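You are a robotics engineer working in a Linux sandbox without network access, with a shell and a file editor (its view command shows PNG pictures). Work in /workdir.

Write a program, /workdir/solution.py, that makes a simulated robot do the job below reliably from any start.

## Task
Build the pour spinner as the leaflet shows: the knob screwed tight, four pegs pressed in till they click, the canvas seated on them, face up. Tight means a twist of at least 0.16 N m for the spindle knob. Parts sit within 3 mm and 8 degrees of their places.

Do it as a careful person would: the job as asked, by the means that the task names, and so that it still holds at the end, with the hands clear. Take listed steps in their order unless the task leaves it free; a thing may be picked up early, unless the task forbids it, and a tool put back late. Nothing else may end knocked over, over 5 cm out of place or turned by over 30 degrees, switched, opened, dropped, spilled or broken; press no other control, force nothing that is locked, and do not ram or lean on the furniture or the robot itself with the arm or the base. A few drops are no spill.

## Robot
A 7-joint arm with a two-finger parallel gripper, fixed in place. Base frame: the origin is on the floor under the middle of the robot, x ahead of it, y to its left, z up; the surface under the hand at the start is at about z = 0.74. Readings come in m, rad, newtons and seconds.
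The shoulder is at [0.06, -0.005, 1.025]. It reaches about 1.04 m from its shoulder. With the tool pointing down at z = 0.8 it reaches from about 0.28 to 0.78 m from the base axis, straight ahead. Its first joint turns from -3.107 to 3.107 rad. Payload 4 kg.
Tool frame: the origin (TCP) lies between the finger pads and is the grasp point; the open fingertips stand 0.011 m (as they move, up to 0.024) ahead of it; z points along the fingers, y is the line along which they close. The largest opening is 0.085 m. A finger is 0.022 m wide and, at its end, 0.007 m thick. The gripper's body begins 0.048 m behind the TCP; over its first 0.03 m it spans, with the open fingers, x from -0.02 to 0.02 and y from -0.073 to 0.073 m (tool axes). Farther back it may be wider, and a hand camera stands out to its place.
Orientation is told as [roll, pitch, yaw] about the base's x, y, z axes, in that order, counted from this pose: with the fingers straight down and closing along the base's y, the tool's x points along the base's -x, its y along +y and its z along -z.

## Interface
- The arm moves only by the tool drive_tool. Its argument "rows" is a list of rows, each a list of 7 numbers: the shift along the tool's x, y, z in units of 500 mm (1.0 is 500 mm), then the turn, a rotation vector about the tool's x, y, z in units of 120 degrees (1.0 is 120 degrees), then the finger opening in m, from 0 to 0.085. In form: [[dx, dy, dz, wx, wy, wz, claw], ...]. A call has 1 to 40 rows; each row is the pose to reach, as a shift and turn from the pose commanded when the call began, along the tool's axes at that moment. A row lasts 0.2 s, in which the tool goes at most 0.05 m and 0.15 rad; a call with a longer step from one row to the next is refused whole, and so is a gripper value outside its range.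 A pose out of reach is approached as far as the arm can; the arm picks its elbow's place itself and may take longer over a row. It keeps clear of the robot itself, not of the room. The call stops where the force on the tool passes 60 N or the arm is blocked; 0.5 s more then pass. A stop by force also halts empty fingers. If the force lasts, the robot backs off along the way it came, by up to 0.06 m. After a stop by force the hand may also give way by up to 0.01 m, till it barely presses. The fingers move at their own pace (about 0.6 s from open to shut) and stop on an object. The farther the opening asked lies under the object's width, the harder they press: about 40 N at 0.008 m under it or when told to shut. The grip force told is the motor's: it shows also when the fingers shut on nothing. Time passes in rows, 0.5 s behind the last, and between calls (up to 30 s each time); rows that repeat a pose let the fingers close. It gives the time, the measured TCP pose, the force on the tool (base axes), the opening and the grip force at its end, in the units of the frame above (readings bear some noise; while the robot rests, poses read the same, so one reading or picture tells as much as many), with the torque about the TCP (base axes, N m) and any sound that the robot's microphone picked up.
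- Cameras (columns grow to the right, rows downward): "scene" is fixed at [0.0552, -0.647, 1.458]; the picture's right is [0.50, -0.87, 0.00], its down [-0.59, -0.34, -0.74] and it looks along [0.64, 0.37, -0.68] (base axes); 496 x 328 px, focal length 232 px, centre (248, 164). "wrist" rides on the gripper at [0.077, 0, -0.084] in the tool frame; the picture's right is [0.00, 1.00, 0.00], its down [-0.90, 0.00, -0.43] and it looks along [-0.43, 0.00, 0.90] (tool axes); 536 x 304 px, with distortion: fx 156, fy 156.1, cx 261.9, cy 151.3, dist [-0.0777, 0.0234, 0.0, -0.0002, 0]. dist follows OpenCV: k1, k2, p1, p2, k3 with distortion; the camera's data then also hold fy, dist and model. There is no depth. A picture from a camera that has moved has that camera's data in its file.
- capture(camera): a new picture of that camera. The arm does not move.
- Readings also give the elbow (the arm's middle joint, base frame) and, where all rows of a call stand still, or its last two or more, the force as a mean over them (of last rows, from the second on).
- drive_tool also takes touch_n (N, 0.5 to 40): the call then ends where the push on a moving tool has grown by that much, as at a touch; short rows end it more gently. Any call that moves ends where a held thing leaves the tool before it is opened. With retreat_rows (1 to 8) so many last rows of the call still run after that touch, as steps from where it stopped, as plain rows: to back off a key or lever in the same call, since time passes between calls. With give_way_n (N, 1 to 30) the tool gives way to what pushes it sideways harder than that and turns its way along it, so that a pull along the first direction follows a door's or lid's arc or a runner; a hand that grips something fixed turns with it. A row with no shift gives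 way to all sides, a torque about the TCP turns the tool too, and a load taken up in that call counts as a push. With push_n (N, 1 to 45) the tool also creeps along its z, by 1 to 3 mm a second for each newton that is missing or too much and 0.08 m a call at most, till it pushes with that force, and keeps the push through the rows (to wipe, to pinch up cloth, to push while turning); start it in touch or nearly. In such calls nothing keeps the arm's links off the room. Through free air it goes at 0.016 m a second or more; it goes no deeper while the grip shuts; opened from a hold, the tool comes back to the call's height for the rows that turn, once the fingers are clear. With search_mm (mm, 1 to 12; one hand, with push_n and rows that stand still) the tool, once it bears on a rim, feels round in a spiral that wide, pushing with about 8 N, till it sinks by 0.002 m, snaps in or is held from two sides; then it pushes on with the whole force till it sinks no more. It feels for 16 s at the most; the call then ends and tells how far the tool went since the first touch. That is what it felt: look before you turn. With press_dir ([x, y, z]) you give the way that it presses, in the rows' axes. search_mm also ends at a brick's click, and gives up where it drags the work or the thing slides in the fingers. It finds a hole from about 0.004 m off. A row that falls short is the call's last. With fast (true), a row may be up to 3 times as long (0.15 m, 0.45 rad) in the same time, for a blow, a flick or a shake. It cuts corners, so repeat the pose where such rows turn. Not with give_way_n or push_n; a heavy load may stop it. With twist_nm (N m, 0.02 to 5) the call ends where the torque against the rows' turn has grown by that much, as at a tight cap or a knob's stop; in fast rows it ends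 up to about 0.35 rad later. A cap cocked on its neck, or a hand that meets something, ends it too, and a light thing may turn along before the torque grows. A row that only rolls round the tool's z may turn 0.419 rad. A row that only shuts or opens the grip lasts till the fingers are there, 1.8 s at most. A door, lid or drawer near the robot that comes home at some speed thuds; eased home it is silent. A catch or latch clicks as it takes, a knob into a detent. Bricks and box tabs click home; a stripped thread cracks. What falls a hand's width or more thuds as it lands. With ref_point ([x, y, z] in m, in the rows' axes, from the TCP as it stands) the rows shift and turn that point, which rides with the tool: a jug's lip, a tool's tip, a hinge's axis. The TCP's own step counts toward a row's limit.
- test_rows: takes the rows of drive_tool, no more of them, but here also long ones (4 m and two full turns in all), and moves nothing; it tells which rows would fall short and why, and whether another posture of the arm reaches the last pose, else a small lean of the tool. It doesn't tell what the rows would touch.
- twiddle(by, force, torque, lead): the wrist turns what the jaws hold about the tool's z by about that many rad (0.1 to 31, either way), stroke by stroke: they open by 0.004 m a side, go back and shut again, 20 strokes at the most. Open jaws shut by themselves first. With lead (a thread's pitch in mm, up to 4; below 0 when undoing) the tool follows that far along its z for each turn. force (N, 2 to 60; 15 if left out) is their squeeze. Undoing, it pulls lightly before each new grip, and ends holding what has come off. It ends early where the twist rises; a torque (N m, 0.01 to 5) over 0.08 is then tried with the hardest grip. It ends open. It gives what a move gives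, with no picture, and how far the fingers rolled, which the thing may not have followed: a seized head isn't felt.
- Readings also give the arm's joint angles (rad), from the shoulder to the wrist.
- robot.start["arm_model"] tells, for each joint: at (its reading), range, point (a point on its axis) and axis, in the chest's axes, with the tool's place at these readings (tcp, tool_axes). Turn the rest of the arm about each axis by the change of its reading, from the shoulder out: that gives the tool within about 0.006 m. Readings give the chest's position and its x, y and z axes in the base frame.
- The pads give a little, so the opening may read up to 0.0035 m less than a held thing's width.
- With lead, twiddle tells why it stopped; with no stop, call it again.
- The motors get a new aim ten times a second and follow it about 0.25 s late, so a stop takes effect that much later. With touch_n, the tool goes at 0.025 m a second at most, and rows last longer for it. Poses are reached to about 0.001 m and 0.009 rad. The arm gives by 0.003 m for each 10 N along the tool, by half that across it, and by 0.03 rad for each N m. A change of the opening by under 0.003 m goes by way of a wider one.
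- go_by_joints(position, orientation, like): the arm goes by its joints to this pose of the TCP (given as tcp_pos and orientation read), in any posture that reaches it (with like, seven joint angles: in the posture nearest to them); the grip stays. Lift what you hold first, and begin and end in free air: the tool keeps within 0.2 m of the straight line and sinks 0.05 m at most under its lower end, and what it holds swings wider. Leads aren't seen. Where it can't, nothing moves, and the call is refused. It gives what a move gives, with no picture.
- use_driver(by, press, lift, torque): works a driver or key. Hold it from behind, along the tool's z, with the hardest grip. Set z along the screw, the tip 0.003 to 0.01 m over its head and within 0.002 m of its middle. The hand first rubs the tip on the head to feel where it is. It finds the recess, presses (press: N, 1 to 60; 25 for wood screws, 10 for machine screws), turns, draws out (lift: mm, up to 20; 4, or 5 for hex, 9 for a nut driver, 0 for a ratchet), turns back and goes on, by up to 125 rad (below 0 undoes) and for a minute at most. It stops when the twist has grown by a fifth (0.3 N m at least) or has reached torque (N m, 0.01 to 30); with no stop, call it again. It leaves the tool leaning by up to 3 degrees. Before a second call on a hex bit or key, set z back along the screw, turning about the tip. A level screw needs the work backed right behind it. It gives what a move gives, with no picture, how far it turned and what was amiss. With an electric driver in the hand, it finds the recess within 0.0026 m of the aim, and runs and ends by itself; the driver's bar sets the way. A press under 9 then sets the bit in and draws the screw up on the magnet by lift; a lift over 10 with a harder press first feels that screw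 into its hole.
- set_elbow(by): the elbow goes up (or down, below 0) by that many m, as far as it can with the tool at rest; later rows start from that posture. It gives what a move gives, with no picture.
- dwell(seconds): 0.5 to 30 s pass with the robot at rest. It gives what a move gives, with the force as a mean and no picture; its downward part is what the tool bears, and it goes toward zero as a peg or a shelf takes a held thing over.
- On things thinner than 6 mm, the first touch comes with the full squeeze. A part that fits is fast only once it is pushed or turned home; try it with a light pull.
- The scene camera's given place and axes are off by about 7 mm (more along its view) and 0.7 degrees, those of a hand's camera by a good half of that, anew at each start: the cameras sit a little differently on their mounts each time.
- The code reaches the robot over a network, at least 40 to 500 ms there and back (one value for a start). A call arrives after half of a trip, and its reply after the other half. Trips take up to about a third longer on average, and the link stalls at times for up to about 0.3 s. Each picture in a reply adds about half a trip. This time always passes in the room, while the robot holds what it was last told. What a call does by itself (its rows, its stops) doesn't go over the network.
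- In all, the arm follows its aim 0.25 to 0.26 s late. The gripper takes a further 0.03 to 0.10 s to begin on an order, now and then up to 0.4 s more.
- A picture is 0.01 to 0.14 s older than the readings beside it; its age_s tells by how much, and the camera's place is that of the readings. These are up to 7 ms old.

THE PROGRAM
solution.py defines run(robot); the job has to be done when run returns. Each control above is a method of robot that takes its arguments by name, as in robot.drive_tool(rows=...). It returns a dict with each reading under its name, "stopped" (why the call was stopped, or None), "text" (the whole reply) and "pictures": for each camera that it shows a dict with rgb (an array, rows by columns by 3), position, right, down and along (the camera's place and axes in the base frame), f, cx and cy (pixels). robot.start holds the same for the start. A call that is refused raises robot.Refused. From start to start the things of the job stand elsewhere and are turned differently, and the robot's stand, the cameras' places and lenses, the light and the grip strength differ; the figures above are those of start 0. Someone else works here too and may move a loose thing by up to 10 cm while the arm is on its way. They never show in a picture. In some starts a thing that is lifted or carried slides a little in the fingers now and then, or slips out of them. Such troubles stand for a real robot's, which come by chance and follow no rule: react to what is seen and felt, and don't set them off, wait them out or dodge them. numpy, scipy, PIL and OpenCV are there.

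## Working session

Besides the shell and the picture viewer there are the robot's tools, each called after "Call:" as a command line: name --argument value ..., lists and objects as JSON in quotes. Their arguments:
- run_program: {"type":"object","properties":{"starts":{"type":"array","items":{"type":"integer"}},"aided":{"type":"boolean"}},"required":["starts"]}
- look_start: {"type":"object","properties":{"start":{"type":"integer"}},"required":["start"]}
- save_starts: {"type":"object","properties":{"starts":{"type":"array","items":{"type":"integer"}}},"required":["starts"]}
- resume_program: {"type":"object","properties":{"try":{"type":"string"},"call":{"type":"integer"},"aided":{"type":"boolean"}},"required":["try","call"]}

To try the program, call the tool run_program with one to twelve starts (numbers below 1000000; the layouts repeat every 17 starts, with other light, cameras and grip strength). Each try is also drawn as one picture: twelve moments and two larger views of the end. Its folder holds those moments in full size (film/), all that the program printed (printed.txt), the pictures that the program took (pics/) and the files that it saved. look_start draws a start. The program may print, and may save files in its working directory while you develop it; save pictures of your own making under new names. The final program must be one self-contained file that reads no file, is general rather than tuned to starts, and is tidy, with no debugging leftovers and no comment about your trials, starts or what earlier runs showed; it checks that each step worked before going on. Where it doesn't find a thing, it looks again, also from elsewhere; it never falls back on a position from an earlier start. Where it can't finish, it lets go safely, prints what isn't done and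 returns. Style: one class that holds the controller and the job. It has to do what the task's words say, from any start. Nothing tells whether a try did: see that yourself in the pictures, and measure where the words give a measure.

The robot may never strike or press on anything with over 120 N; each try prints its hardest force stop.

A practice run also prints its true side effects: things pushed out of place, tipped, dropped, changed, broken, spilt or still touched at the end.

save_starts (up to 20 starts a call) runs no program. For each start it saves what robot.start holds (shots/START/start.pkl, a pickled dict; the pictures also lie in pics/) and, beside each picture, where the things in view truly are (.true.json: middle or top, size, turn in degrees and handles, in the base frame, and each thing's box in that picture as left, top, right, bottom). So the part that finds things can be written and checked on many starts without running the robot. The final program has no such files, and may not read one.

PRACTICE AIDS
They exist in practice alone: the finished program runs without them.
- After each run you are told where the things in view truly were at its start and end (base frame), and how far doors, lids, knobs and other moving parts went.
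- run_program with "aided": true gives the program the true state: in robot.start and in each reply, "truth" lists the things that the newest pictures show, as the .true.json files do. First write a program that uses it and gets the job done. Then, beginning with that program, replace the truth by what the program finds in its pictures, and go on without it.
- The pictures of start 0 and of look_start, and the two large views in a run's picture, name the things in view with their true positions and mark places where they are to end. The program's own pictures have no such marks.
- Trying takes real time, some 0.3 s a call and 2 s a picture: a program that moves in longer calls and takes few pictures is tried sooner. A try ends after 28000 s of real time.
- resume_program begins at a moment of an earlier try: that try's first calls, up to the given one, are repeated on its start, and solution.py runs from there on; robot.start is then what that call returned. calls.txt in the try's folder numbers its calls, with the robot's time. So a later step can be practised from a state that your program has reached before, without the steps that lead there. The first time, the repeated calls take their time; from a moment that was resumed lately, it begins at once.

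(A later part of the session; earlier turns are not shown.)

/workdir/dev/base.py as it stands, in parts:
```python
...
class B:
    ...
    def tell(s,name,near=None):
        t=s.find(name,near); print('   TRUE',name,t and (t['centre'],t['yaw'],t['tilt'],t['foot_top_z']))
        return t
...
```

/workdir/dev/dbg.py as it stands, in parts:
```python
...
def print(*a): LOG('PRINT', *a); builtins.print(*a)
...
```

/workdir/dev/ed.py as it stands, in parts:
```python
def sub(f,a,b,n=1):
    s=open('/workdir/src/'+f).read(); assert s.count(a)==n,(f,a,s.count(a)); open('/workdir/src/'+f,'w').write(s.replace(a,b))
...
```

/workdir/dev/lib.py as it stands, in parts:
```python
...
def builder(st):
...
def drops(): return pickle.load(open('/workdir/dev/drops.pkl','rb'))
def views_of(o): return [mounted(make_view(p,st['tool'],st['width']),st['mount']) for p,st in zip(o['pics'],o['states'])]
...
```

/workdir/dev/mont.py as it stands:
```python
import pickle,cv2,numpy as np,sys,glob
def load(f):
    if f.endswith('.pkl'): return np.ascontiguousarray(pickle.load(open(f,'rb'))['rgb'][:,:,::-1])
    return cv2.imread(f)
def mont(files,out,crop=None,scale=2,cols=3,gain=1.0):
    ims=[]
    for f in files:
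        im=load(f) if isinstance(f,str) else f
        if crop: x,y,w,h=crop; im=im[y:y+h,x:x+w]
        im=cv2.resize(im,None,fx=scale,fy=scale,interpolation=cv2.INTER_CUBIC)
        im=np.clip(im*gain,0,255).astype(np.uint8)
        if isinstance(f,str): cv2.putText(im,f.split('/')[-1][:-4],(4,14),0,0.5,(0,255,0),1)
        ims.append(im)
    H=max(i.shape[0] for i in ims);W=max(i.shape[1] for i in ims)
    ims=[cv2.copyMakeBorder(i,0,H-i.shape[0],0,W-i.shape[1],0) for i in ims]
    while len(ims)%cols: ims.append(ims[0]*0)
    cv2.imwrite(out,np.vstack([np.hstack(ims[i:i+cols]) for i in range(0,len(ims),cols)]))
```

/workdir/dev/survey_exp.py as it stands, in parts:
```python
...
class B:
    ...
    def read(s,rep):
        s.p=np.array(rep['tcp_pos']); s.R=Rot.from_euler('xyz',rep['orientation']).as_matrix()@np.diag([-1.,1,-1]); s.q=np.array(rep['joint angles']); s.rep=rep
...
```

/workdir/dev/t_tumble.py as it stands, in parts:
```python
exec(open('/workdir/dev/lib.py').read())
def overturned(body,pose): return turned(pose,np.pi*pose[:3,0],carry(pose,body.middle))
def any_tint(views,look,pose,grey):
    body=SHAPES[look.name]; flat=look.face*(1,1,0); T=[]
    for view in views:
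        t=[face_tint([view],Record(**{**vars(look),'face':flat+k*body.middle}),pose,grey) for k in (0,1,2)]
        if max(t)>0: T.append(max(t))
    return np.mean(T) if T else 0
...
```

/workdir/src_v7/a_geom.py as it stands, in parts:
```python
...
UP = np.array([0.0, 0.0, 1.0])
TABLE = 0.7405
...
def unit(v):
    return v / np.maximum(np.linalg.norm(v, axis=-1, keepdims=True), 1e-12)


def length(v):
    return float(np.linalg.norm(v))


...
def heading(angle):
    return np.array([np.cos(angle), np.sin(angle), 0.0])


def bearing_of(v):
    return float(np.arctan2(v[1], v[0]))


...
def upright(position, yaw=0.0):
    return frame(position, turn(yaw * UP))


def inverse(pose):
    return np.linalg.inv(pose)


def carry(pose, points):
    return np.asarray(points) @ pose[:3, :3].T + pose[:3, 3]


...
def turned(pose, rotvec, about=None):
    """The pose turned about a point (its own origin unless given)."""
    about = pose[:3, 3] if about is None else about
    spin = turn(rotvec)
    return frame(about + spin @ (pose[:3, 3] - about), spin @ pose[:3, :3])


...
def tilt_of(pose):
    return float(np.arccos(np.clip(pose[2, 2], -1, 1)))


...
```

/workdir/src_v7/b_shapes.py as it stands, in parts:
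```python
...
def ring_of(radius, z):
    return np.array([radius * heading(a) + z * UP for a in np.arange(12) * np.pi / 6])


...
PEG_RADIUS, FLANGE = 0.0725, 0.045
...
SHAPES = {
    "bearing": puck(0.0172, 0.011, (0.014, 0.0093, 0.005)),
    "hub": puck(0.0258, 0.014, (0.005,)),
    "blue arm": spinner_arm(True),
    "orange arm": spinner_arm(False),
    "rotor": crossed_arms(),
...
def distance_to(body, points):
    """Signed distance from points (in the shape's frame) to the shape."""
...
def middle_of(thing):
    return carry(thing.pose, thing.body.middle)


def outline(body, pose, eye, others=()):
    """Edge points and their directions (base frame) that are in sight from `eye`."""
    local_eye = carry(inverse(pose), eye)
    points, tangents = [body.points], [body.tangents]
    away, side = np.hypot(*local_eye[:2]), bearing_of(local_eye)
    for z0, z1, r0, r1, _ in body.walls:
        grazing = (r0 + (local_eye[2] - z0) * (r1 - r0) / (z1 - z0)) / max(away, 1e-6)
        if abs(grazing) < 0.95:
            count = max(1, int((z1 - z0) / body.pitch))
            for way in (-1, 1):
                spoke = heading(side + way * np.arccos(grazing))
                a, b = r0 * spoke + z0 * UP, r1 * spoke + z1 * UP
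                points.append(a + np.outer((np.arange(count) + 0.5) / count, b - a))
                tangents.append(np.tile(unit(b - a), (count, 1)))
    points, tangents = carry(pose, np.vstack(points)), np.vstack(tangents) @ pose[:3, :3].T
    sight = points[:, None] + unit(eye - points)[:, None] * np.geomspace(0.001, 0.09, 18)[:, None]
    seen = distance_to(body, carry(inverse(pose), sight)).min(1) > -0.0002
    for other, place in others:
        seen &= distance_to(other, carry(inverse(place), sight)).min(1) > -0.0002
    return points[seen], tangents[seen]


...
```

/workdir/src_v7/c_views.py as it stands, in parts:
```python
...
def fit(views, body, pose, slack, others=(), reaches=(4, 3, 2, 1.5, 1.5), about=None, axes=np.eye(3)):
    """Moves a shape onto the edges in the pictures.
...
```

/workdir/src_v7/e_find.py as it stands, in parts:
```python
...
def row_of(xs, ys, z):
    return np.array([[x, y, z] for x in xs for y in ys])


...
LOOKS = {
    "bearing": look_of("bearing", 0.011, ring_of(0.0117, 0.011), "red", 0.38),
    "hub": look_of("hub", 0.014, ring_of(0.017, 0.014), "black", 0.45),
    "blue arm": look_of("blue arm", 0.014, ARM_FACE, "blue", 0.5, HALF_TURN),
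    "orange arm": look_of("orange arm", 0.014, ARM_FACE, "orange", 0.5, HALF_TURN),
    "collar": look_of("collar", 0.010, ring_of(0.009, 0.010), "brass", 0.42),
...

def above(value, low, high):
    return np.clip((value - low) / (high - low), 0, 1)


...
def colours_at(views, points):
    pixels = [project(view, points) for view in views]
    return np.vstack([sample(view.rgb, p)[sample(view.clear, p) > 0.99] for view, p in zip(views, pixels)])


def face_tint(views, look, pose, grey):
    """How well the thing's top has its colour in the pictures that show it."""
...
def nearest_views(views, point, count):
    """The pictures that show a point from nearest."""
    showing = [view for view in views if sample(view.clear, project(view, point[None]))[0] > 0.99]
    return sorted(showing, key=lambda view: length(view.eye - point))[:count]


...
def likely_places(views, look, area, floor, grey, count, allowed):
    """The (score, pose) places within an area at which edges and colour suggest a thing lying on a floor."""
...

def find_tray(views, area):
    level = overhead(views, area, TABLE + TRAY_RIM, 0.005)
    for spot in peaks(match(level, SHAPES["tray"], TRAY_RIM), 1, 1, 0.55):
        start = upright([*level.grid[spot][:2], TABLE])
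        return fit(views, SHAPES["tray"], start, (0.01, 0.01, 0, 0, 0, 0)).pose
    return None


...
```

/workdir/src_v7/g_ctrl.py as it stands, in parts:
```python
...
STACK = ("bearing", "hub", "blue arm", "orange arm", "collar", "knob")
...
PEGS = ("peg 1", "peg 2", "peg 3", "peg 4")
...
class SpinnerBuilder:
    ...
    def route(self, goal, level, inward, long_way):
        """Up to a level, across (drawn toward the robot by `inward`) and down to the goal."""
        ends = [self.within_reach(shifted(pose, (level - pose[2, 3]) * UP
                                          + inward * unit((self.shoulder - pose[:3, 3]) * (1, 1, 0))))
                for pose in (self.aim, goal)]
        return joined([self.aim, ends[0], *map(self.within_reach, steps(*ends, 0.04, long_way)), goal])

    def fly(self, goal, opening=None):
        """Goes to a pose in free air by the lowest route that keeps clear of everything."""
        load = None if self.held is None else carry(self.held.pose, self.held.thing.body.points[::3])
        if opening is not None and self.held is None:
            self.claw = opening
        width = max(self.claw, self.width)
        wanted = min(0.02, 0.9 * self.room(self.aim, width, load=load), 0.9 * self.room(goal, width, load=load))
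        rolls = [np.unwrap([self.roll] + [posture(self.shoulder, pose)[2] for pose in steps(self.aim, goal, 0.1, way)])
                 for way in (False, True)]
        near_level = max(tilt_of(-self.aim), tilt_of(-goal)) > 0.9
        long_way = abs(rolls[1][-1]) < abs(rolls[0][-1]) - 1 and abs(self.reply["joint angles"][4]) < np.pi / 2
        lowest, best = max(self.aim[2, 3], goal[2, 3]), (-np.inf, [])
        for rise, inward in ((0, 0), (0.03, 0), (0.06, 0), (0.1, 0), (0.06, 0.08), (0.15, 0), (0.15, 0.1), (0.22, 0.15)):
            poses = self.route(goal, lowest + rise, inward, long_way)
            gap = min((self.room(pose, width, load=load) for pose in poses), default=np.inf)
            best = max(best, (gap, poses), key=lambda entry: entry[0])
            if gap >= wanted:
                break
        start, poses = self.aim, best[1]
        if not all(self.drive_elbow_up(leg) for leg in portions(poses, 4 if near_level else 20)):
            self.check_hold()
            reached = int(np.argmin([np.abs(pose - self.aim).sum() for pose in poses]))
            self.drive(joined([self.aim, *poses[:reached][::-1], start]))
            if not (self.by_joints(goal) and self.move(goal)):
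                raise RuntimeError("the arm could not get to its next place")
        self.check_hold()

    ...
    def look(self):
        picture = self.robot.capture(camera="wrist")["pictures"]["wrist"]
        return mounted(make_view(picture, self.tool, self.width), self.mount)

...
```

```bash
cd /workdir && dev/L 146 all | awk '/== lay_canvas canvas #344/{f=1} f' | head -75 | cut -c1-190
```

```text
== lay_canvas canvas #344
== inspect_rotor  #344
    #345 drive 4  [0.5911, -0.0663, 0.9278] F [0.0, 0.0, -0.8] [0.02, 0.01, -0.03] w 0.0852 t 817.9  
  look v60 #346 
  spindle sup 0.57/889 [ 0.6209 -0.0712] tray true [0.621, -0.07, 0.785] err [-0.1 -1.2  0. ] tilt 0.0/0 
  rotor True sup 0.56/690 yaw 124.2 blue arm true [0.621, -0.07, 0.802] err [-1.1 -0.9  0.2] tilt 0.6/0 yawerr 0.2 
  grip canvas direct True cost 2.03 lean 82 open 0.037 posture [0.34 1.69 1.63] 
    #347 drive 10  [0.5146, -0.4096, 0.9035] F [0.2, -0.2, 0.1] [-0.01, 0.0, 0.02] w 0.0852 t 822.5  
  look v61 #348 
  confirm True sup 0.92/274 canvas true [0.564, -0.44, 0.788] err [-0.8 -0.6  0. ] tilt 0.0/0 yawerr 0.5 
    #349 drive 4  [0.4921, -0.4033, 0.9057] F [-0.9, 0.8, 0.4] [0.0, 0.01, -0.02] w 0.0369 t 824.6  
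    #350 drive 4  [0.468, -0.3946, 0.9052] F [0.6, 0.9, -0.6] [-0.02, 0.02, -0.03] w 0.0369 t 826.2  
    #351 drive 4  [0.4442, -0.3903, 0.9073] F [0.3, 0.3, -0.5] [-0.04, -0.01, 0.03] w 0.0369 t 827.8  
    #352 drive 4  [0.4273, -0.3841, 0.8734] F [0.3, -0.7, 0.1] [0.01, -0.02, 0.0] w 0.0369 t 829.2  
    #353 drive 2  [0.4254, -0.3783, 0.8075] F [0.7, -0.4, -0.6] [-0.04, 0.0, -0.01] w 0.0369 t 830.3  
    #354 set_e 0 {'by': 0.2} [0.4255, -0.379, 0.8079] F [-0.7, -0.7, -0.1] [-0.02, 0.0, 0.02] w 0.0369 t 832.6  {'out of reach, approached as far as the arm can': 'row 1'}
    #355 drive 1  [0.447, -0.3888, 0.8014] F [-0.4, -0.1, 0.5] [-0.03, -0.02, 0.0] w 0.0369 t 833.5  
    #356 drive 13 {'touch_n': 4} [0.4681, -0.3985, 0.7963] F [-0.4, 0.4, 0.1] [-0.02, -0.01, -0.02] w 0.0369 t 836.7  
  touch False 
    #357 drive 2  [0.4645, -0.3954, 0.8101] F [-0.7, 0.7, 0.1] [-0.01, 0.01, -0.01] w 0.0369 t 837.7  
    #358 drive 1  [0.4663, -0.3957, 0.8103] F [-1.0, 0.3, -0.3] [-0.02, 0.02, 0.02] w 0.0369 t 838.5  
    #359 drive 1  [0.4665, -0.3958, 0.8104] F [0.3, -1.0, 0.6] [0.07, 0.07, -0.02] w 0.0117 t 839.8  
    #360 drive 3  [0.4649, -0.3962, 0.8524] F [0.2, 0.1, -0.6] [0.04, 0.07, -0.02] w 0.0117 t 841.0  
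  grasp True w 0.0117 
    #361 drive 4  [0.5186, -0.3543, 0.9142] F [-0.3, -0.5, 0.1] [0.07, 0.06, 0.02] w 0.0117 t 843.1  
    #362 drive 4  [0.5648, -0.2657, 0.9135] F [0.5, -1.0, -1.1] [0.05, 0.03, 0.0] w 0.0117 t 845.3  
    #363 drive 4  [0.5544, -0.1592, 0.9127] F [0.3, -0.2, -1.1] [0.09, 0.04, 0.01] w 0.0117 t 846.9  
    #364 drive 4  [0.5502, -0.0158, 0.9139] F [0.3, 0.2, -0.8] [0.1, 0.08, -0.01] w 0.0117 t 848.3  
    #365 drive 2  [0.5557, 0.0234, 0.8817] F [0.0, 0.8, -1.1] [0.1, 0.04, -0.03] w 0.0117 t 850.1  
    #366 drive 2  [0.5569, 0.0222, 0.868] F [-0.6, 0.2, -0.8] [0.07, 0.05, 0.02] w 0.0117 t 851.2  
    #367 drive 1  [0.5576, 0.0211, 0.868] F [0.6, 0.7, -2.3] [0.05, 0.03, -0.02] w 0.0117 t 852.0  
    #368 drive 8 {'touch_n': 2.5} [0.5585, 0.0214, 0.8597] F [0.3, -0.5, 0.3] [-0.01, -0.03, -0.01] w 0.0117 t 853.9 stopped in row 6: the force on the tool changed by as much as was aske 
  touch True z 0.1123 
    #369 drive 1  [0.5584, 0.0214, 0.868] F [-0.8, -0.5, -1.6] [0.08, 0.08, -0.01] w 0.0117 t 854.7  
    #370 drive 1  [0.5621, 0.0219, 0.8675] F [-0.1, -0.5, -0.8] [0.09, 0.08, 0.05] w 0.0117 t 855.5  
    #371 drive 8 {'touch_n': 2.5} [0.562, 0.022, 0.8611] F [-0.4, 0.0, 0.3] [0.0, -0.05, 0.01] w 0.0117 t 857.4 stopped in row 6: the force on the tool changed by as much as was aske 
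  touch True z 0.1134 
    #372 drive 1  [0.5617, 0.0221, 0.8682] F [0.9, 0.3, -0.5] [0.11, 0.03, 0.04] w 0.0117 t 858.4  
    #373 drive 1  [0.5591, 0.0247, 0.8656] F [-0.8, 0.5, 0.2] [0.08, 0.06, 0.01] w 0.0117 t 859.2  
    #374 drive 1  [0.5601, 0.0252, 0.8677] F [-0.5, -1.0, -0.7] [0.08, 0.05, -0.03] w 0.0117 t 860.1  
    #375 drive 8 {'touch_n': 2.5} [0.5604, 0.0244, 0.86] F [0.2, -0.9, 1.3] [0.03, -0.06, 0.04] w 0.0117 t 862.0 stopped in row 6: the force on the tool changed by as much as was aske 
  touch True z 0.1124 
    #376 drive 1  [0.5608, 0.0239, 0.8664] F [-0.2, 0.1, -0.9] [0.06, 0.05, 0.03] w 0.0117 t 862.8  
    #377 drive 1  [0.556, 0.0241, 0.8688] F [-0.2, -0.2, -0.9] [0.11, 0.03, 0.0] w 0.0117 t 863.6  
    #378 drive 1  [0.556, 0.0243, 0.8676] F [-0.1, -0.3, 0.0] [0.11, 0.07, -0.03] w 0.0117 t 864.5  
    #379 drive 8 {'touch_n': 2.5} [0.5556, 0.025, 0.8595] F [-0.6, 1.1, 0.4] [0.0, -0.09, -0.01] w 0.0117 t 866.5 stopped in row 7: the force on the tool changed by as much as was aske 
  touch True z 0.1123 
    #380 drive 1  [0.5543, 0.0252, 0.8676] F [0.7, 0.4, -1.7] [0.06, 0.07, 0.03] w 0.0117 t 868.1  
    #381 drive 1  [0.5541, 0.0222, 0.8679] F [-0.1, 0.3, -0.3] [0.1, 0.04, 0.0] w 0.0117 t 868.9  
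    #382 drive 8 {'touch_n': 2.5} [0.5538, 0.021, 0.8604] F [0.0, -0.5, -0.6] [0.09, -0.03, -0.01] w 0.0117 t 870.8 stopped in row 6: the force on the tool changed by as much as was aske 
  touch True z 0.1124 
    #383 drive 1  [0.5528, 0.0218, 0.869] F [1.5, 0.2, -0.2] [0.08, 0.08, -0.03] w 0.0117 t 871.6  
    #384 drive 1  [0.5558, 0.0183, 0.8672] F [-0.4, -0.6, -0.7] [0.07, 0.08, 0.01] w 0.0117 t 872.5  
    #385 drive 7 {'touch_n': 2.5} [0.5562, 0.0189, 0.8604] F [0.5, -0.1, 0.6] [0.03, -0.14, 0.07] w 0.0117 t 874.2 stopped in row 6: the force on the tool changed by as much as was aske 
  touch True z 0.1128 
    #386 drive 1  [0.5555, 0.0183, 0.8672] F [0.1, -0.2, 0.0] [0.08, 0.07, -0.01] w 0.0117 t 875.1  
    #387 drive 1  [0.5592, 0.0187, 0.867] F [0.0, 0.5, -1.6] [0.06, 0.06, 0.0] w 0.0117 t 875.9  
    #388 drive 7 {'touch_n': 2.5} [0.5602, 0.0199, 0.8597] F [-0.4, 0.4, 1.0] [0.03, -0.06, 0.05] w 0.0117 t 877.9 stopped in row 7: the force on the tool changed by as much as was aske 
  touch True z 0.1122 
    #389 drive 1  [0.5599, 0.0196, 0.8668] F [-1.1, -0.3, -1.4] [0.06, 0.02, -0.03] w 0.0117 t 878.7  
    #390 drive 1  [0.5575, 0.0207, 0.8674] F [0.0, -0.1, -0.2] [0.05, 0.06, -0.03] w 0.0117 t 879.5  
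    #391 drive 1  [0.5578, 0.0221, 0.8685] F [0.2, 1.0, 0.2] [0.13, 0.06, 0.02] w 0.0117 t 880.3  
    #392 drive 1  [0.5575, 0.0222, 0.866] F [-0.1, 0.2, 0.2] [0.03, 0.07, -0.02] w 0.0117 t 881.2  
    #393 drive 7 {'touch_n': 2.5} [0.5583, 0.0214, 0.8597] F [0.2, 0.1, 0.4] [-0.01, -0.07, 0.0] w 0.0117 t 883.0 stopped in row 6: the force on the tool changed by as much as was aske 
  touch True z 0.1123 
    #394 drive 1  [0.5583, 0.0214, 0.8598] F [0.4, -0.5, -0.2] [-0.02, -0.02, 0.01] w 0.0316 t 884.0  
    #395 drive 3  [0.5298, 0.0624, 0.86] F [-0.1, 1.2, 0.4] [0.01, 0.01, 0.04] w 0.0316 t 885.4  
    #396 drive 4  [0.5348, 0.0526, 0.961] F [-0.1, -0.6, 0.2] [-0.01, -0.01, 0.01] w 0.0847 t 888.1  
    #397 drive 4  [0.5532, 0.0144, 0.9601] F [-0.6, -0.2, -0.2] [0.0, -0.03, 0.0] w 0.0847 t 889.5  
    #398 drive 4  [0.5732, -0.0292, 0.9601] F [0.3, -0.6, -0.3] [-0.01, 0.01, -0.03] w 0.0847 t 891.1  
    #399 drive 4  [0.5918, -0.0672, 0.9629] F [-0.1, 0.3, 0.1] [0.02, -0.01, 0.03] w 0.0847 t 893.3  
  look v62 #400 
  spindle sup 0.35/882 [ 0.6209 -0.0712] tray true [0.621, -0.07, 0.785] err [-0.1 -1.2  0. ] tilt 0.0/0 
  seated False off [  0.3 -10.6   4.7] canvas true [0.622, -0.082, 0.858] err [-1.  -0.5 -0.3] tilt 5.0/5 yawerr 0.2 
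== nudge_canvas  #400
```

```bash
cd /workdir && for s in 136 137 138 139 140 141 142 143 144 145 147; do echo "-- $s"; dev/S $s 140 | awk '/== lay_canvas/{f=1} f' | grep -E 'grip canvas|touch True|seated|grasp|confirm' | tr '\n' '|' | sed -e 's/canvas true[^|]*|/|/g' -e 's/touch True z/t/g' | cut -c1-500; echo; done
```

```text
-- 136
 grip canvas direct True cost 2.13 lean 81 open 0.045| confirm True sup 0.85/300 | grasp True w 0.0115 | seated True off [ 0.4 -1. 0.9] |

-- 137
 grip canvas direct True cost 2.12 lean 79 open 0.045| confirm True sup 0.78/373 | grasp True w 0.0118 | t 0.1103 | seated True off [ 0.6 -3.8 1.5] | touch True | seated True off [-0.8 0. 1.6] |

-- 138
 grip canvas direct True cost 1.61 lean 82 open 0.037| confirm True sup 0.83/299 | grasp True w 0.0119 | seated True off [-1.9 -0.2 0.9] | seated True off [-0.1 0.6 1. ] |

-- 139
 grip canvas direct True cost 2.01 lean 79 open 0.041| confirm True sup 0.89/380 | grasp True w 0.0116 | t 0.1107 | t 0.1115 | seated True off [-0.1 1.9 0.6] | seated True off [-0.7 0.1 0.6] |

-- 140
 grip canvas direct True cost 1.78 lean 82 open 0.045| confirm True sup 0.50/296 | grasp True w 0.0119 | t 0.1109 | t 0.1108 | seated True off [-1.3 -3.3 0.3] | seated True off [-1.4 1.4 1.2] | seated True off [-0.7 0.1 1.1] |

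-- 141
 grip canvas direct True cost 2.63 lean 82 open 0.045| confirm True sup 0.76/296 | grasp True w 0.0111 | t 0.1079 | seated True off [ 0.5 -2.6 -0.3] | seated True off [ 0.5 -0.5 -0.1] |

-- 142
 grip canvas direct True cost 1.60 lean 82 open 0.037| confirm True sup 0.72/296 | grasp True w 0.0113 | seated True off [-1.7 -0.5 0.7] | seated True off [-0.5 -0.7 0.5] |

-- 143
 grip canvas direct True cost 1.61 lean 82 open 0.037| confirm True sup 0.83/290 | grasp True w 0.0121 | seated True off [-1.2 1.1 0.4] | seated True off [-0.3 0.2 0.2] |

-- 144
 grip canvas direct True cost 1.58 lean 82 open 0.037| confirm True sup 0.86/298 | grasp True w 0.0121 | seated True off [-0.8 -0.4 0.3] |

-- 145
 grip canvas direct True cost 1.60 lean 82 open 0.037| confirm True sup 0.85/280 | grasp True w 0.012 | seated True off [-1.8 -0.8 0.3] | seated True off [-0.8 0.1 0.3] |

-- 147
 grip canvas direct True cost 2.96 lean 73 open 0.045| confirm True sup 0.87/294 | grasp True w 0.0117 | t 0.1114 | t 0.1115 | t 0.1108 | t 0.1140 | t 0.1124 | t 0.1118 | t 0.1113 | t 0.1118 | seated False off [-9.5 -5.5 4.7] | seated True off [-1.8 0.8 0.7] | seated True off [-1. -0.3 0.5] |
```

```bash
cd /workdir && cat > dev/t_flip.py <<'E'
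exec(open('/workdir/dev/lib.py').read())
from collections import Counter
D=drops()
for i,o in enumerate(D):
    t=o['true']; st=o['states'][-1]; tr=st['things']['tray'][:3,3]
    print(i,o['run'][-7:],o['name'].replace(' ','_'),'tilt',t['tilt'],'z %.0f r %.0f moved %.0f'%(1e3*(t['centre'][2]-0.74),1e3*length((np.array(t['centre'])-tr)[:2]),1e3*length((np.array(t['centre'])-o['at'])[:2])),len(st['done']), end=' | ' if i%2==0 else '\n')
print(); print(D[0].keys(), D[0]['true'])
E
python3 dev/t_flip.py
```

```text
0 _start0 hub tilt 180 z 7 r 170 moved 42 0 | 1 _start0 blue_arm tilt 10 z 30 r 84 moved 3 0
2 _start0 orange_arm tilt 10 z 31 r 82 moved 8 0 | 3 _start0 collar tilt 46 z 23 r 24 moved 7 0
4 _start0 knob tilt 180 z 9 r 250 moved 130 0 | 5 _start0 canvas tilt 0 z 40 r 100 moved 8 0
6 _start1 bearing tilt 180 z 5 r 181 moved 47 0 | 7 _start1 hub tilt 0 z 7 r 303 moved 165 0
8 _start1 blue_arm tilt 12 z 32 r 93 moved 9 0 | 9 _start1 orange_arm tilt 0 z 7 r 201 moved 2 0
10 _start1 knob tilt 135 z 26 r 27 moved 5 0 | 11 _start1 canvas tilt 0 z 48 r 392 moved 10 0
12 start10 bearing tilt 0 z 15 r 121 moved 1 0 | 13 start10 hub tilt 180 z 17 r 38 moved 45 0
14 start10 blue_arm tilt 156 z 26 r 15 moved 15 0 | 15 start10 orange_arm tilt 9 z 29 r 102 moved 5 0
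16 start10 collar tilt 146 z 21 r 98 moved 40 0 | 17 start10 knob tilt 154 z 22 r 87 moved 95 0
18 start10 canvas tilt 0 z 48 r 352 moved 3 0 | 19 start11 bearing tilt 160 z 21 r 34 moved 23 0
20 start11 hub tilt 163 z 14 r 224 moved 83 0 | 21 start11 orange_arm tilt 0 z 39 r 104 moved 1 0
22 start11 collar tilt 90 z 22 r 110 moved 89 0 | 23 start11 knob tilt 94 z 27 r 65 moved 66 0
24 start11 canvas tilt 0 z 48 r 363 moved 25 0 | 25 start13 bearing tilt 27 z 23 r 12 moved 2 0
26 start13 hub tilt 159 z 16 r 182 moved 50 0 | 27 start13 blue_arm tilt 8 z 30 r 48 moved 7 0
28 start13 collar tilt 180 z 15 r 51 moved 26 0 | 29 start13 knob tilt 0 z 9 r 196 moved 68 0
30 start13 canvas tilt 0 z 48 r 407 moved 10 0 | 31 start14 bearing tilt 180 z 15 r 52 moved 37 0
32 start14 hub tilt 160 z 25 r 71 moved 59 0 | 33 start14 blue_arm tilt 169 z 32 r 79 moved 44 0
34 start14 orange_arm tilt 154 z 29 r 34 moved 31 0 | 35 start14 collar tilt 39 z 22 r 21 moved 1 0
36 start14 knob tilt 161 z 22 r 84 moved 33 0 | 37 start14 canvas tilt 18 z 39 r 339 moved 11 0
38 start16 bearing tilt 27 z 22 r 30 moved 1 0 | 39 start16 hub tilt 35 z 30 r 111 moved 9 0
40 start16 blue_arm tilt 14 z 38 r 121 moved 3 0 | 41 start16 orange_arm tilt 180 z 7 r 183 moved 10 0
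42 start16 collar tilt 147 z 21 r 29 moved 31 0 | 43 start16 knob tilt 180 z 19 r 89 moved 66 0
44 start16 canvas tilt 11 z 32 r 166 moved 48 0 | 45 _start4 bearing tilt 90 z 17 r 140 moved 16 0
46 _start4 blue_arm tilt 11 z 33 r 98 moved 4 0 | 47 _start4 orange_arm tilt 88 z 34 r 66 moved 5 0
48 _start4 collar tilt 180 z 19 r 153 moved 32 0 | 49 _start4 knob tilt 112 z 51 r 17 moved 11 0
50 _start4 canvas tilt 0 z 48 r 272 moved 15 0 | 
dict_keys(['run', 'name', 'at', 'pics', 'states', 'true']) {'name': 'hub disc', 'centre': [0.66, -0.154, 0.747], 'size': [0.052, 0.049, 0.014], 'yaw': 58.0, 'tilt': 180, 'foot_top_z': [0.74, 0.754]}
```

```bash
cd /workdir && cat > /tmp/e.py <<'E'
exec(open('/workdir/dev/ed.py').read())
sub('b_shapes.py','''def outline(''','''def overturned(body, pose):
    return turned(pose, np.pi * pose[:3, 0], carry(pose, body.middle))


def lowest(body, pose):
    return float(carry(pose, body.points)[:, 2].min())


def outline(''')
sub('g_ctrl.py',"lowest, best = max(self.aim[2, 3], goal[2, 3]), (-np.inf, [])","level, best = max(self.aim[2, 3], goal[2, 3]), (-np.inf, [])")
sub('g_ctrl.py',"self.route(goal, lowest + rise,","self.route(goal, level + rise,")
sub('e_find.py','''def find_tray(''','''def any_tint(views, look, pose, grey):
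    """How well a thing that lies anyhow has its colour, on whichever side each picture shows."""
    sides = [Record(tint=look.tint, beside=None, face=look.face * (1, 1, 0) + share * SHAPES[look.name].middle)
             for share in (0, 1, 2)]
    tints = [max(face_tint([view], side, pose, grey) for side in sides) for view in views]
    return float(np.mean(sorted(tints)[len(tints) // 3:]))


def right_way_up(views, name, pose):
    """The pose or its overturned twin, as the holes in one of the thing's faces tell."""
    twins = sorted((pose, overturned(SHAPES[name], pose)), key=tilt_of)

    def shows_holes(twin):
        holes, facing = HOLES[name]
        contrasts = []
        for view, hole in product(views, holes):
            inside, around = (colours_at([view], carry(twin, hole + ring_of(r, 0))) for r in (0.0015, 0.0075))
            if facing * twin[:3, 2] @ unit(view.eye - carry(twin, hole)) > 0.4 and len(inside) and len(around):
                contrasts.append(np.log((np.median(around.sum(1)) + 9) / (inside.sum(1).mean() + 9)))
        return np.mean(contrasts) - HOLE_CONTRAST if contrasts else 0.0

    return max(twins, key=shows_holes) if name in HOLES else twins[0]


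def tumbled(views, look, start, grey, others):
    """A thing near a start that may lie tilted, on its edge or upside down, fitted and rated."""
    body = SHAPES[look.name]
    middle, yaw, spin = carry(start, body.middle), bearing_of(start[:3, 0]), 0.0045 / body.size
    views = nearest_views(views, middle, 4) or views

    def fitted(pose, reaches, tilting=spin):
        return fit(views, body, pose, (0.003, 0.003, 0.006, tilting, tilting, spin), others, reaches, body.middle)

    level = upright(middle - body.middle, yaw)
    starts = [turned(level, tilt * heading(yaw + k * np.pi / 4), middle)
              for tilt in (0.2, 0.45, 0.9, np.pi / 2) for k in range(8)]
    rough = sorted((fitted(pose, (5, 3, 2)) for pose in [start] + starts), key=lambda result: -result.support)
    free = max((fitted(result.pose, (3, 2, 1.5, 1.5)) for result in rough[:4]), key=lambda result: result.support)
    level = upright(carry(free.pose, body.middle) - body.middle, bearing_of(free.pose[:3, 0]))
    flat = max((fitted(pose, (4, 3, 2, 1.5, 1.5), 0) for pose in (level, overturned(body, level))),
               key=lambda result: result.support)
    best = flat if flat.support > free.support - 0.06 else free
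    pose = right_way_up(views, look.name, best.pose)
    score = np.sqrt(best.support * any_tint(views, look, pose, grey))
    return Record(body=body, look=look, pose=pose, floor=max(TABLE, lowest(body, pose)), score=score,
                  dbg=(free.support, flat.support, best.seen, np.degrees(tilt_of(free.pose))))


def find_tray(''')
sub('e_find.py','''def above(''','''ARM_HOLES = row_of((-PEG_RADIUS, PEG_RADIUS), (0,), 0.014), 1
HOLES = {"blue arm": ARM_HOLES, "orange arm": ARM_HOLES, "knob": (np.zeros((1, 3)), -1)}
HOLE_CONTRAST = 0.12


def above(''')
E
python3 /tmp/e.py; cat > dev/t_tumble2.py <<'E'
exec(open('/workdir/dev/lib.py').read())
def contrast(views,name,twin):
    holes, facing = HOLES[name]; c=[]
    for view, hole in product(views, holes):
        inside, around = (colours_at([view], carry(twin, hole + ring_of(r, 0))) for r in (0.0015, 0.0075))
        if facing * twin[:3, 2] @ unit(view.eye - carry(twin, hole)) > 0.4 and len(inside) and len(around):
            c.append(np.log((np.median(around.sum(1)) + 9) / (inside.sum(1).mean() + 9)))
    return np.round(c,2)
res={}
for i,o in list(enumerate(drops()))[int(sys.argv[1])::2]:
    t0=time.time(); vs=views_of(o); st=o['states'][-1]; name=o['name']; look=LOOKS[name]; c=np.array(o['true']['centre'])+0.0005*UP; x,y=o['at'][:2]; body=SHAPES[look.name]
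    area=(x-.22,x+.22,y-.22,y+.22); b=builder(st); b.things.pop(name,None)
    others=[(t.body,t.pose) for k,t in b.things.items() if k=='tray' or k in b.done]
    def free(g): return np.min([distance_to(t.body,carry(inverse(t.pose),g)) for k,t in b.things.items() if k in STACK+PEGS+('canvas',)],0)>0.002
    seeds=sorted((s for h in (0.012,0.026,0.04,0.055,0.075) for s in likely_places(vs,look,area,TABLE+h-look.level,st['grey'],3,free)),key=lambda s:-s[0])
    use=[]
    for s,p in seeds:
        if all(length((p-q)[:3,3])>0.02 for _,q in use) and len(use)<4: use.append((s,p))
    out=[(tumbled(vs,look,p,st['grey'],others),s) for s,p in use]
    out.sort(key=lambda e:-e[0].score); tt=o['true']['tilt']
    res[i]=[(t.pose,t.score,s,t.dbg) for t,s in out]
    print(i,name.replace(' ','_'),tt,' | '.join('S%.2f l%.2f e%.0f a%.0f fr%.2f fl%.2f n%.0f'%(t.score,s,1e3*length(middle_of(t)-c),np.degrees(tilt_of(t.pose)),*t.dbg[:3]) for t,s in out[:2]),
       [contrast(vs,name,p).tolist() for p in (out[0][0].pose,overturned(body,out[0][0].pose))] if name in HOLES else '',flush=True)
pickle.dump(res,open(f'/tmp/res{sys.argv[1]}.pkl','wb'))
E
export OMP_NUM_THREADS=1; (python3 dev/t_tumble2.py 0 > /tmp/o0.txt 2>&1 & python3 dev/t_tumble2.py 1 > /tmp/o1.txt 2>&1; wait); cat /tmp/o0.txt /tmp/o1.txt | sort -k2,2 -k1,1n | cut -c1-175
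```

```text
6 bearing 180 S0.94 l0.34 e1 a0 fr0.90 fl0.88 n580 | S0.94 l0.90 e1 a0 fr0.89 fl0.88 n580 
12 bearing 0 S0.95 l0.30 e2 a0 fr0.92 fl0.91 n528 | S0.95 l0.90 e2 a0 fr0.92 fl0.91 n532 
19 bearing 160 S0.79 l0.80 e9 a0 fr0.53 fl0.64 n223 | S0.73 l0.55 e2 a0 fr0.51 fl0.57 n253 
25 bearing 27 S0.83 l0.77 e5 a0 fr0.71 fl0.73 n167 | S0.83 l0.43 e5 a0 fr0.71 fl0.72 n164 
31 bearing 180 S0.96 l0.26 e1 a0 fr0.91 fl0.92 n599 | S0.96 l0.90 e1 a0 fr0.91 fl0.91 n599 
38 bearing 27 S0.86 l0.80 e2 a26 fr0.74 fl0.65 n591 | S0.86 l0.36 e2 a26 fr0.73 fl0.65 n599 
45 bearing 90  
1 blue_arm 10 S0.93 l0.46 e1 a10 fr0.87 fl0.63 n1313 | S0.93 l0.60 e0 a10 fr0.87 fl0.63 n1313 [[1.0499999523162842, 1.590000033378601, 1.1100000143051147, 1.4199999570846558, 
8 blue_arm 12 S0.92 l0.63 e1 a12 fr0.85 fl0.60 n1344 | S0.92 l0.47 e1 a11 fr0.85 fl0.60 n1302 [[1.0099999904632568, 1.7999999523162842, 1.1399999856948853, 1.2300000190734863,
14 blue_arm 156 S0.83 l0.59 e2 a157 fr0.70 fl0.49 n1153 | S0.77 l0.42 e12 a157 fr0.60 fl0.43 n1174 [[], [0.0, -0.009999999776482582, 0.0, -0.009999999776482582, -0.00999999977
27 blue_arm 8 S0.91 l0.67 e1 a8 fr0.83 fl0.65 n1314 | S0.91 l0.49 e1 a8 fr0.83 fl0.65 n1313 [[1.0399999618530273, 1.75, 1.1299999952316284, 1.2899999618530273, 0.9599999785423
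33 blue_arm 169 S0.83 l0.57 e1 a170 fr0.70 fl0.61 n1273 | S0.83 l0.46 e1 a171 fr0.70 fl0.61 n1273 [[], [-0.0, 0.019999999552965164, -0.009999999776482582, -0.03999999910593033
40 blue_arm 14 S0.90 l0.64 e1 a13 fr0.81 fl0.55 n1329 | S0.90 l0.49 e1 a13 fr0.81 fl0.54 n1330 [[0.9300000071525574, 1.0399999618530273, 0.9300000071525574, 1.2999999523162842
46 blue_arm 11 S0.93 l0.66 e2 a12 fr0.86 fl0.58 n1224 | S0.93 l0.46 e2 a12 fr0.86 fl0.58 n1223 [[1.0700000524520874, 1.7200000286102295, 1.25, 1.5800000429153442, 1.0499999523
5 canvas 0 S0.96 l0.66 e1 a0 fr0.93 fl0.93 n888 | S0.67 l0.32 e26 a0 fr0.46 fl0.45 n890 
11 canvas 0 S0.88 l0.91 e0 a0 fr0.78 fl0.77 n1375 | S0.75 l0.36 e17 a17 fr0.57 fl0.48 n1129 
18 canvas 0 S0.95 l0.41 e1 a0 fr0.90 fl0.89 n890 | S0.95 l0.82 e1 a0 fr0.90 fl0.89 n890 
24 canvas 0 S0.87 l0.85 e1 a0 fr0.75 fl0.75 n1216 | S0.65 l0.38 e12 a0 fr0.42 fl0.43 n1214 
30 canvas 0 S0.90 l0.83 e1 a0 fr0.81 fl0.80 n1058 | S0.60 l0.40 e19 a0 fr0.36 fl0.36 n1059 
37 canvas 18 S0.96 l0.45 e1 a19 fr0.92 fl0.44 n915 | S0.96 l0.32 e1 a19 fr0.91 fl0.44 n923 
44 canvas 11 S0.97 l0.69 e1 a11 fr0.94 fl0.50 n891 | S0.73 l0.34 e14 a11 fr0.54 fl0.33 n895 
50 canvas 0 S0.94 l0.83 e1 a0 fr0.88 fl0.88 n972 | S0.94 l0.40 e1 a0 fr0.55 fl0.88 n972 
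3 collar 46 S0.71 l0.41 e2 a0 fr0.54 fl0.59 n179 | S0.58 l0.34 e67 a0 fr0.54 fl0.49 n276 
16 collar 146 S0.89 l0.36 e2 a29 fr0.79 fl0.70 n282 | S0.89 l0.74 e2 a28 fr0.79 fl0.71 n281 
22 collar 90 S0.85 l0.38 e2 a89 fr0.73 fl0.37 n172 | S0.79 l0.36 e283 a50 fr0.62 fl0.32 n67 
28 collar 180 S0.92 l0.91 e1 a0 fr0.89 fl0.85 n217 | S0.92 l0.46 e1 a0 fr0.89 fl0.85 n217 
35 collar 39 S0.85 l0.75 e1 a0 fr0.72 fl0.72 n189 | S0.79 l0.30 e9 a0 fr0.58 fl0.63 n216 
42 collar 147 S0.86 l0.42 e2 a0 fr0.63 fl0.74 n180 | S0.85 l0.78 e3 a0 fr0.75 fl0.72 n177 
48 collar 180 S0.94 l0.54 e2 a0 fr0.89 fl0.88 n218 | S0.94 l0.92 e2 a0 fr0.89 fl0.88 n218 
0 hub 180 S0.94 l0.80 e2 a0 fr0.86 fl0.88 n398 | S0.94 l0.47 e2 a0 fr0.86 fl0.88 n398 
7 hub 0 S0.95 l0.86 e3 a0 fr0.91 fl0.91 n369 | S0.95 l0.67 e3 a0 fr0.90 fl0.91 n370 
13 hub 180 S0.93 l0.50 e3 a0 fr0.85 fl0.87 n356 | S0.93 l0.74 e3 a0 fr0.85 fl0.87 n355 
20 hub 163 S0.85 l0.81 e8 a0 fr0.77 fl0.72 n411 | S0.85 l0.46 e8 a0 fr0.63 fl0.72 n411 
26 hub 159 S0.89 l0.82 e1 a0 fr0.84 fl0.79 n425 | S0.89 l0.64 e1 a0 fr0.84 fl0.79 n425 
32 hub 160 S0.92 l0.74 e2 a20 fr0.85 fl0.69 n477 | S0.83 l0.41 e5 a0 fr0.61 fl0.69 n426 
39 hub 35 S0.87 l0.40 e1 a39 fr0.78 fl0.55 n485 | S0.86 l0.65 e1 a39 fr0.78 fl0.54 n485 
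4 knob 180 S0.90 l0.86 e1 a180 fr0.78 fl0.83 n301 | S0.71 l0.62 e23 a180 fr0.51 fl0.51 n320 [[1.8200000524520874, 1.7899999618530273, 1.100000023841858], []]
10 knob 135 S0.84 l0.89 e1 a0 fr0.68 fl0.70 n267 | S0.83 l0.56 e1 a0 fr0.67 fl0.69 n267 [[], [-0.09000000357627869, -1.1200000047683716, -0.15000000596046448]]
17 knob 154 S0.84 l0.70 e3 a180 fr0.68 fl0.71 n279 | S0.72 l0.49 e53 a0 fr0.40 fl0.51 n238 [[0.6499999761581421, 0.49000000953674316, 0.6399999856948853], []]
23 knob 94 S0.73 l0.48 e185 a74 fr0.54 fl0.36 n188 | S0.72 l0.48 e1 a84 fr0.52 fl0.31 n300 [[], [-0.23999999463558197, 0.28999999165534973]]
29 knob 0 S0.91 l0.76 e5 a0 fr0.76 fl0.82 n281 | S0.91 l0.93 e5 a0 fr0.77 fl0.82 n281 [[], [-0.05999999865889549, -0.019999999552965164, -0.09000000357627869]]
36 knob 161 S0.86 l0.56 e1 a180 fr0.69 fl0.74 n274 | S0.86 l0.78 e1 a180 fr0.69 fl0.74 n274 [[0.8199999928474426, 1.2100000381469727, 0.75], []]
43 knob 180 S0.89 l0.83 e5 a180 fr0.72 fl0.80 n279 | S0.89 l0.60 e5 a180 fr0.71 fl0.80 n279 [[2.0, 1.0299999713897705, 1.8899999856948853], []]
49 knob 112 S0.75 l0.36 e197 a75 fr0.56 fl0.35 n263 | S0.74 l0.37 e3 a113 fr0.59 fl0.40 n307 [[], [-0.009999999776482582, 0.019999999552965164]]
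2 orange_arm 10 S0.94 l0.74 e1 a11 fr0.89 fl0.68 n1342 | S0.94 l0.65 e1 a11 fr0.89 fl0.68 n1342 [[0.9399999976158142, 1.1699999570846558, 0.9599999785423279, 1.110000014305114
9 orange_arm 0 S0.93 l0.49 e1 a0 fr0.86 fl0.87 n1288 | S0.93 l0.87 e1 a0 fr0.87 fl0.86 n1288 [[1.3200000524520874, 0.8500000238418579, 1.190000057220459, 0.8399999737739563, 1
15 orange_arm 9 S0.94 l0.77 e2 a9 fr0.88 fl0.71 n1321 | S0.94 l0.58 e2 a9 fr0.88 fl0.71 n1321 [[0.8299999833106995, 1.2999999523162842, 1.0099999904632568, 1.1100000143051147,
21 orange_arm 0 S0.88 l0.80 e1 a0 fr0.79 fl0.78 n1092 | S0.84 l0.54 e20 a0 fr0.62 fl0.71 n1072 [[0.7799999713897705, 1.0199999809265137, 0.7200000286102295, 0.9800000190734863
34 orange_arm 154 S0.87 l0.67 e1 a154 fr0.76 fl0.59 n1299 | S0.87 l0.59 e1 a154 fr0.76 fl0.59 n1299 [[], [0.0, -0.019999999552965164, 0.009999999776482582, -0.0199999995529651
41 orange_arm 180 S0.91 l0.70 e1 a180 fr0.72 fl0.83 n990 | S0.91 l0.45 e1 a180 fr0.72 fl0.83 n990 [[], [0.009999999776482582, 0.009999999776482582, 0.009999999776482582, 0.009
47 orange_arm 88 S0.87 l0.35 e2 a83 fr0.75 fl0.47 n1138 | S0.86 l0.45 e2 a86 fr0.73 fl0.47 n1148 [[], []]
```

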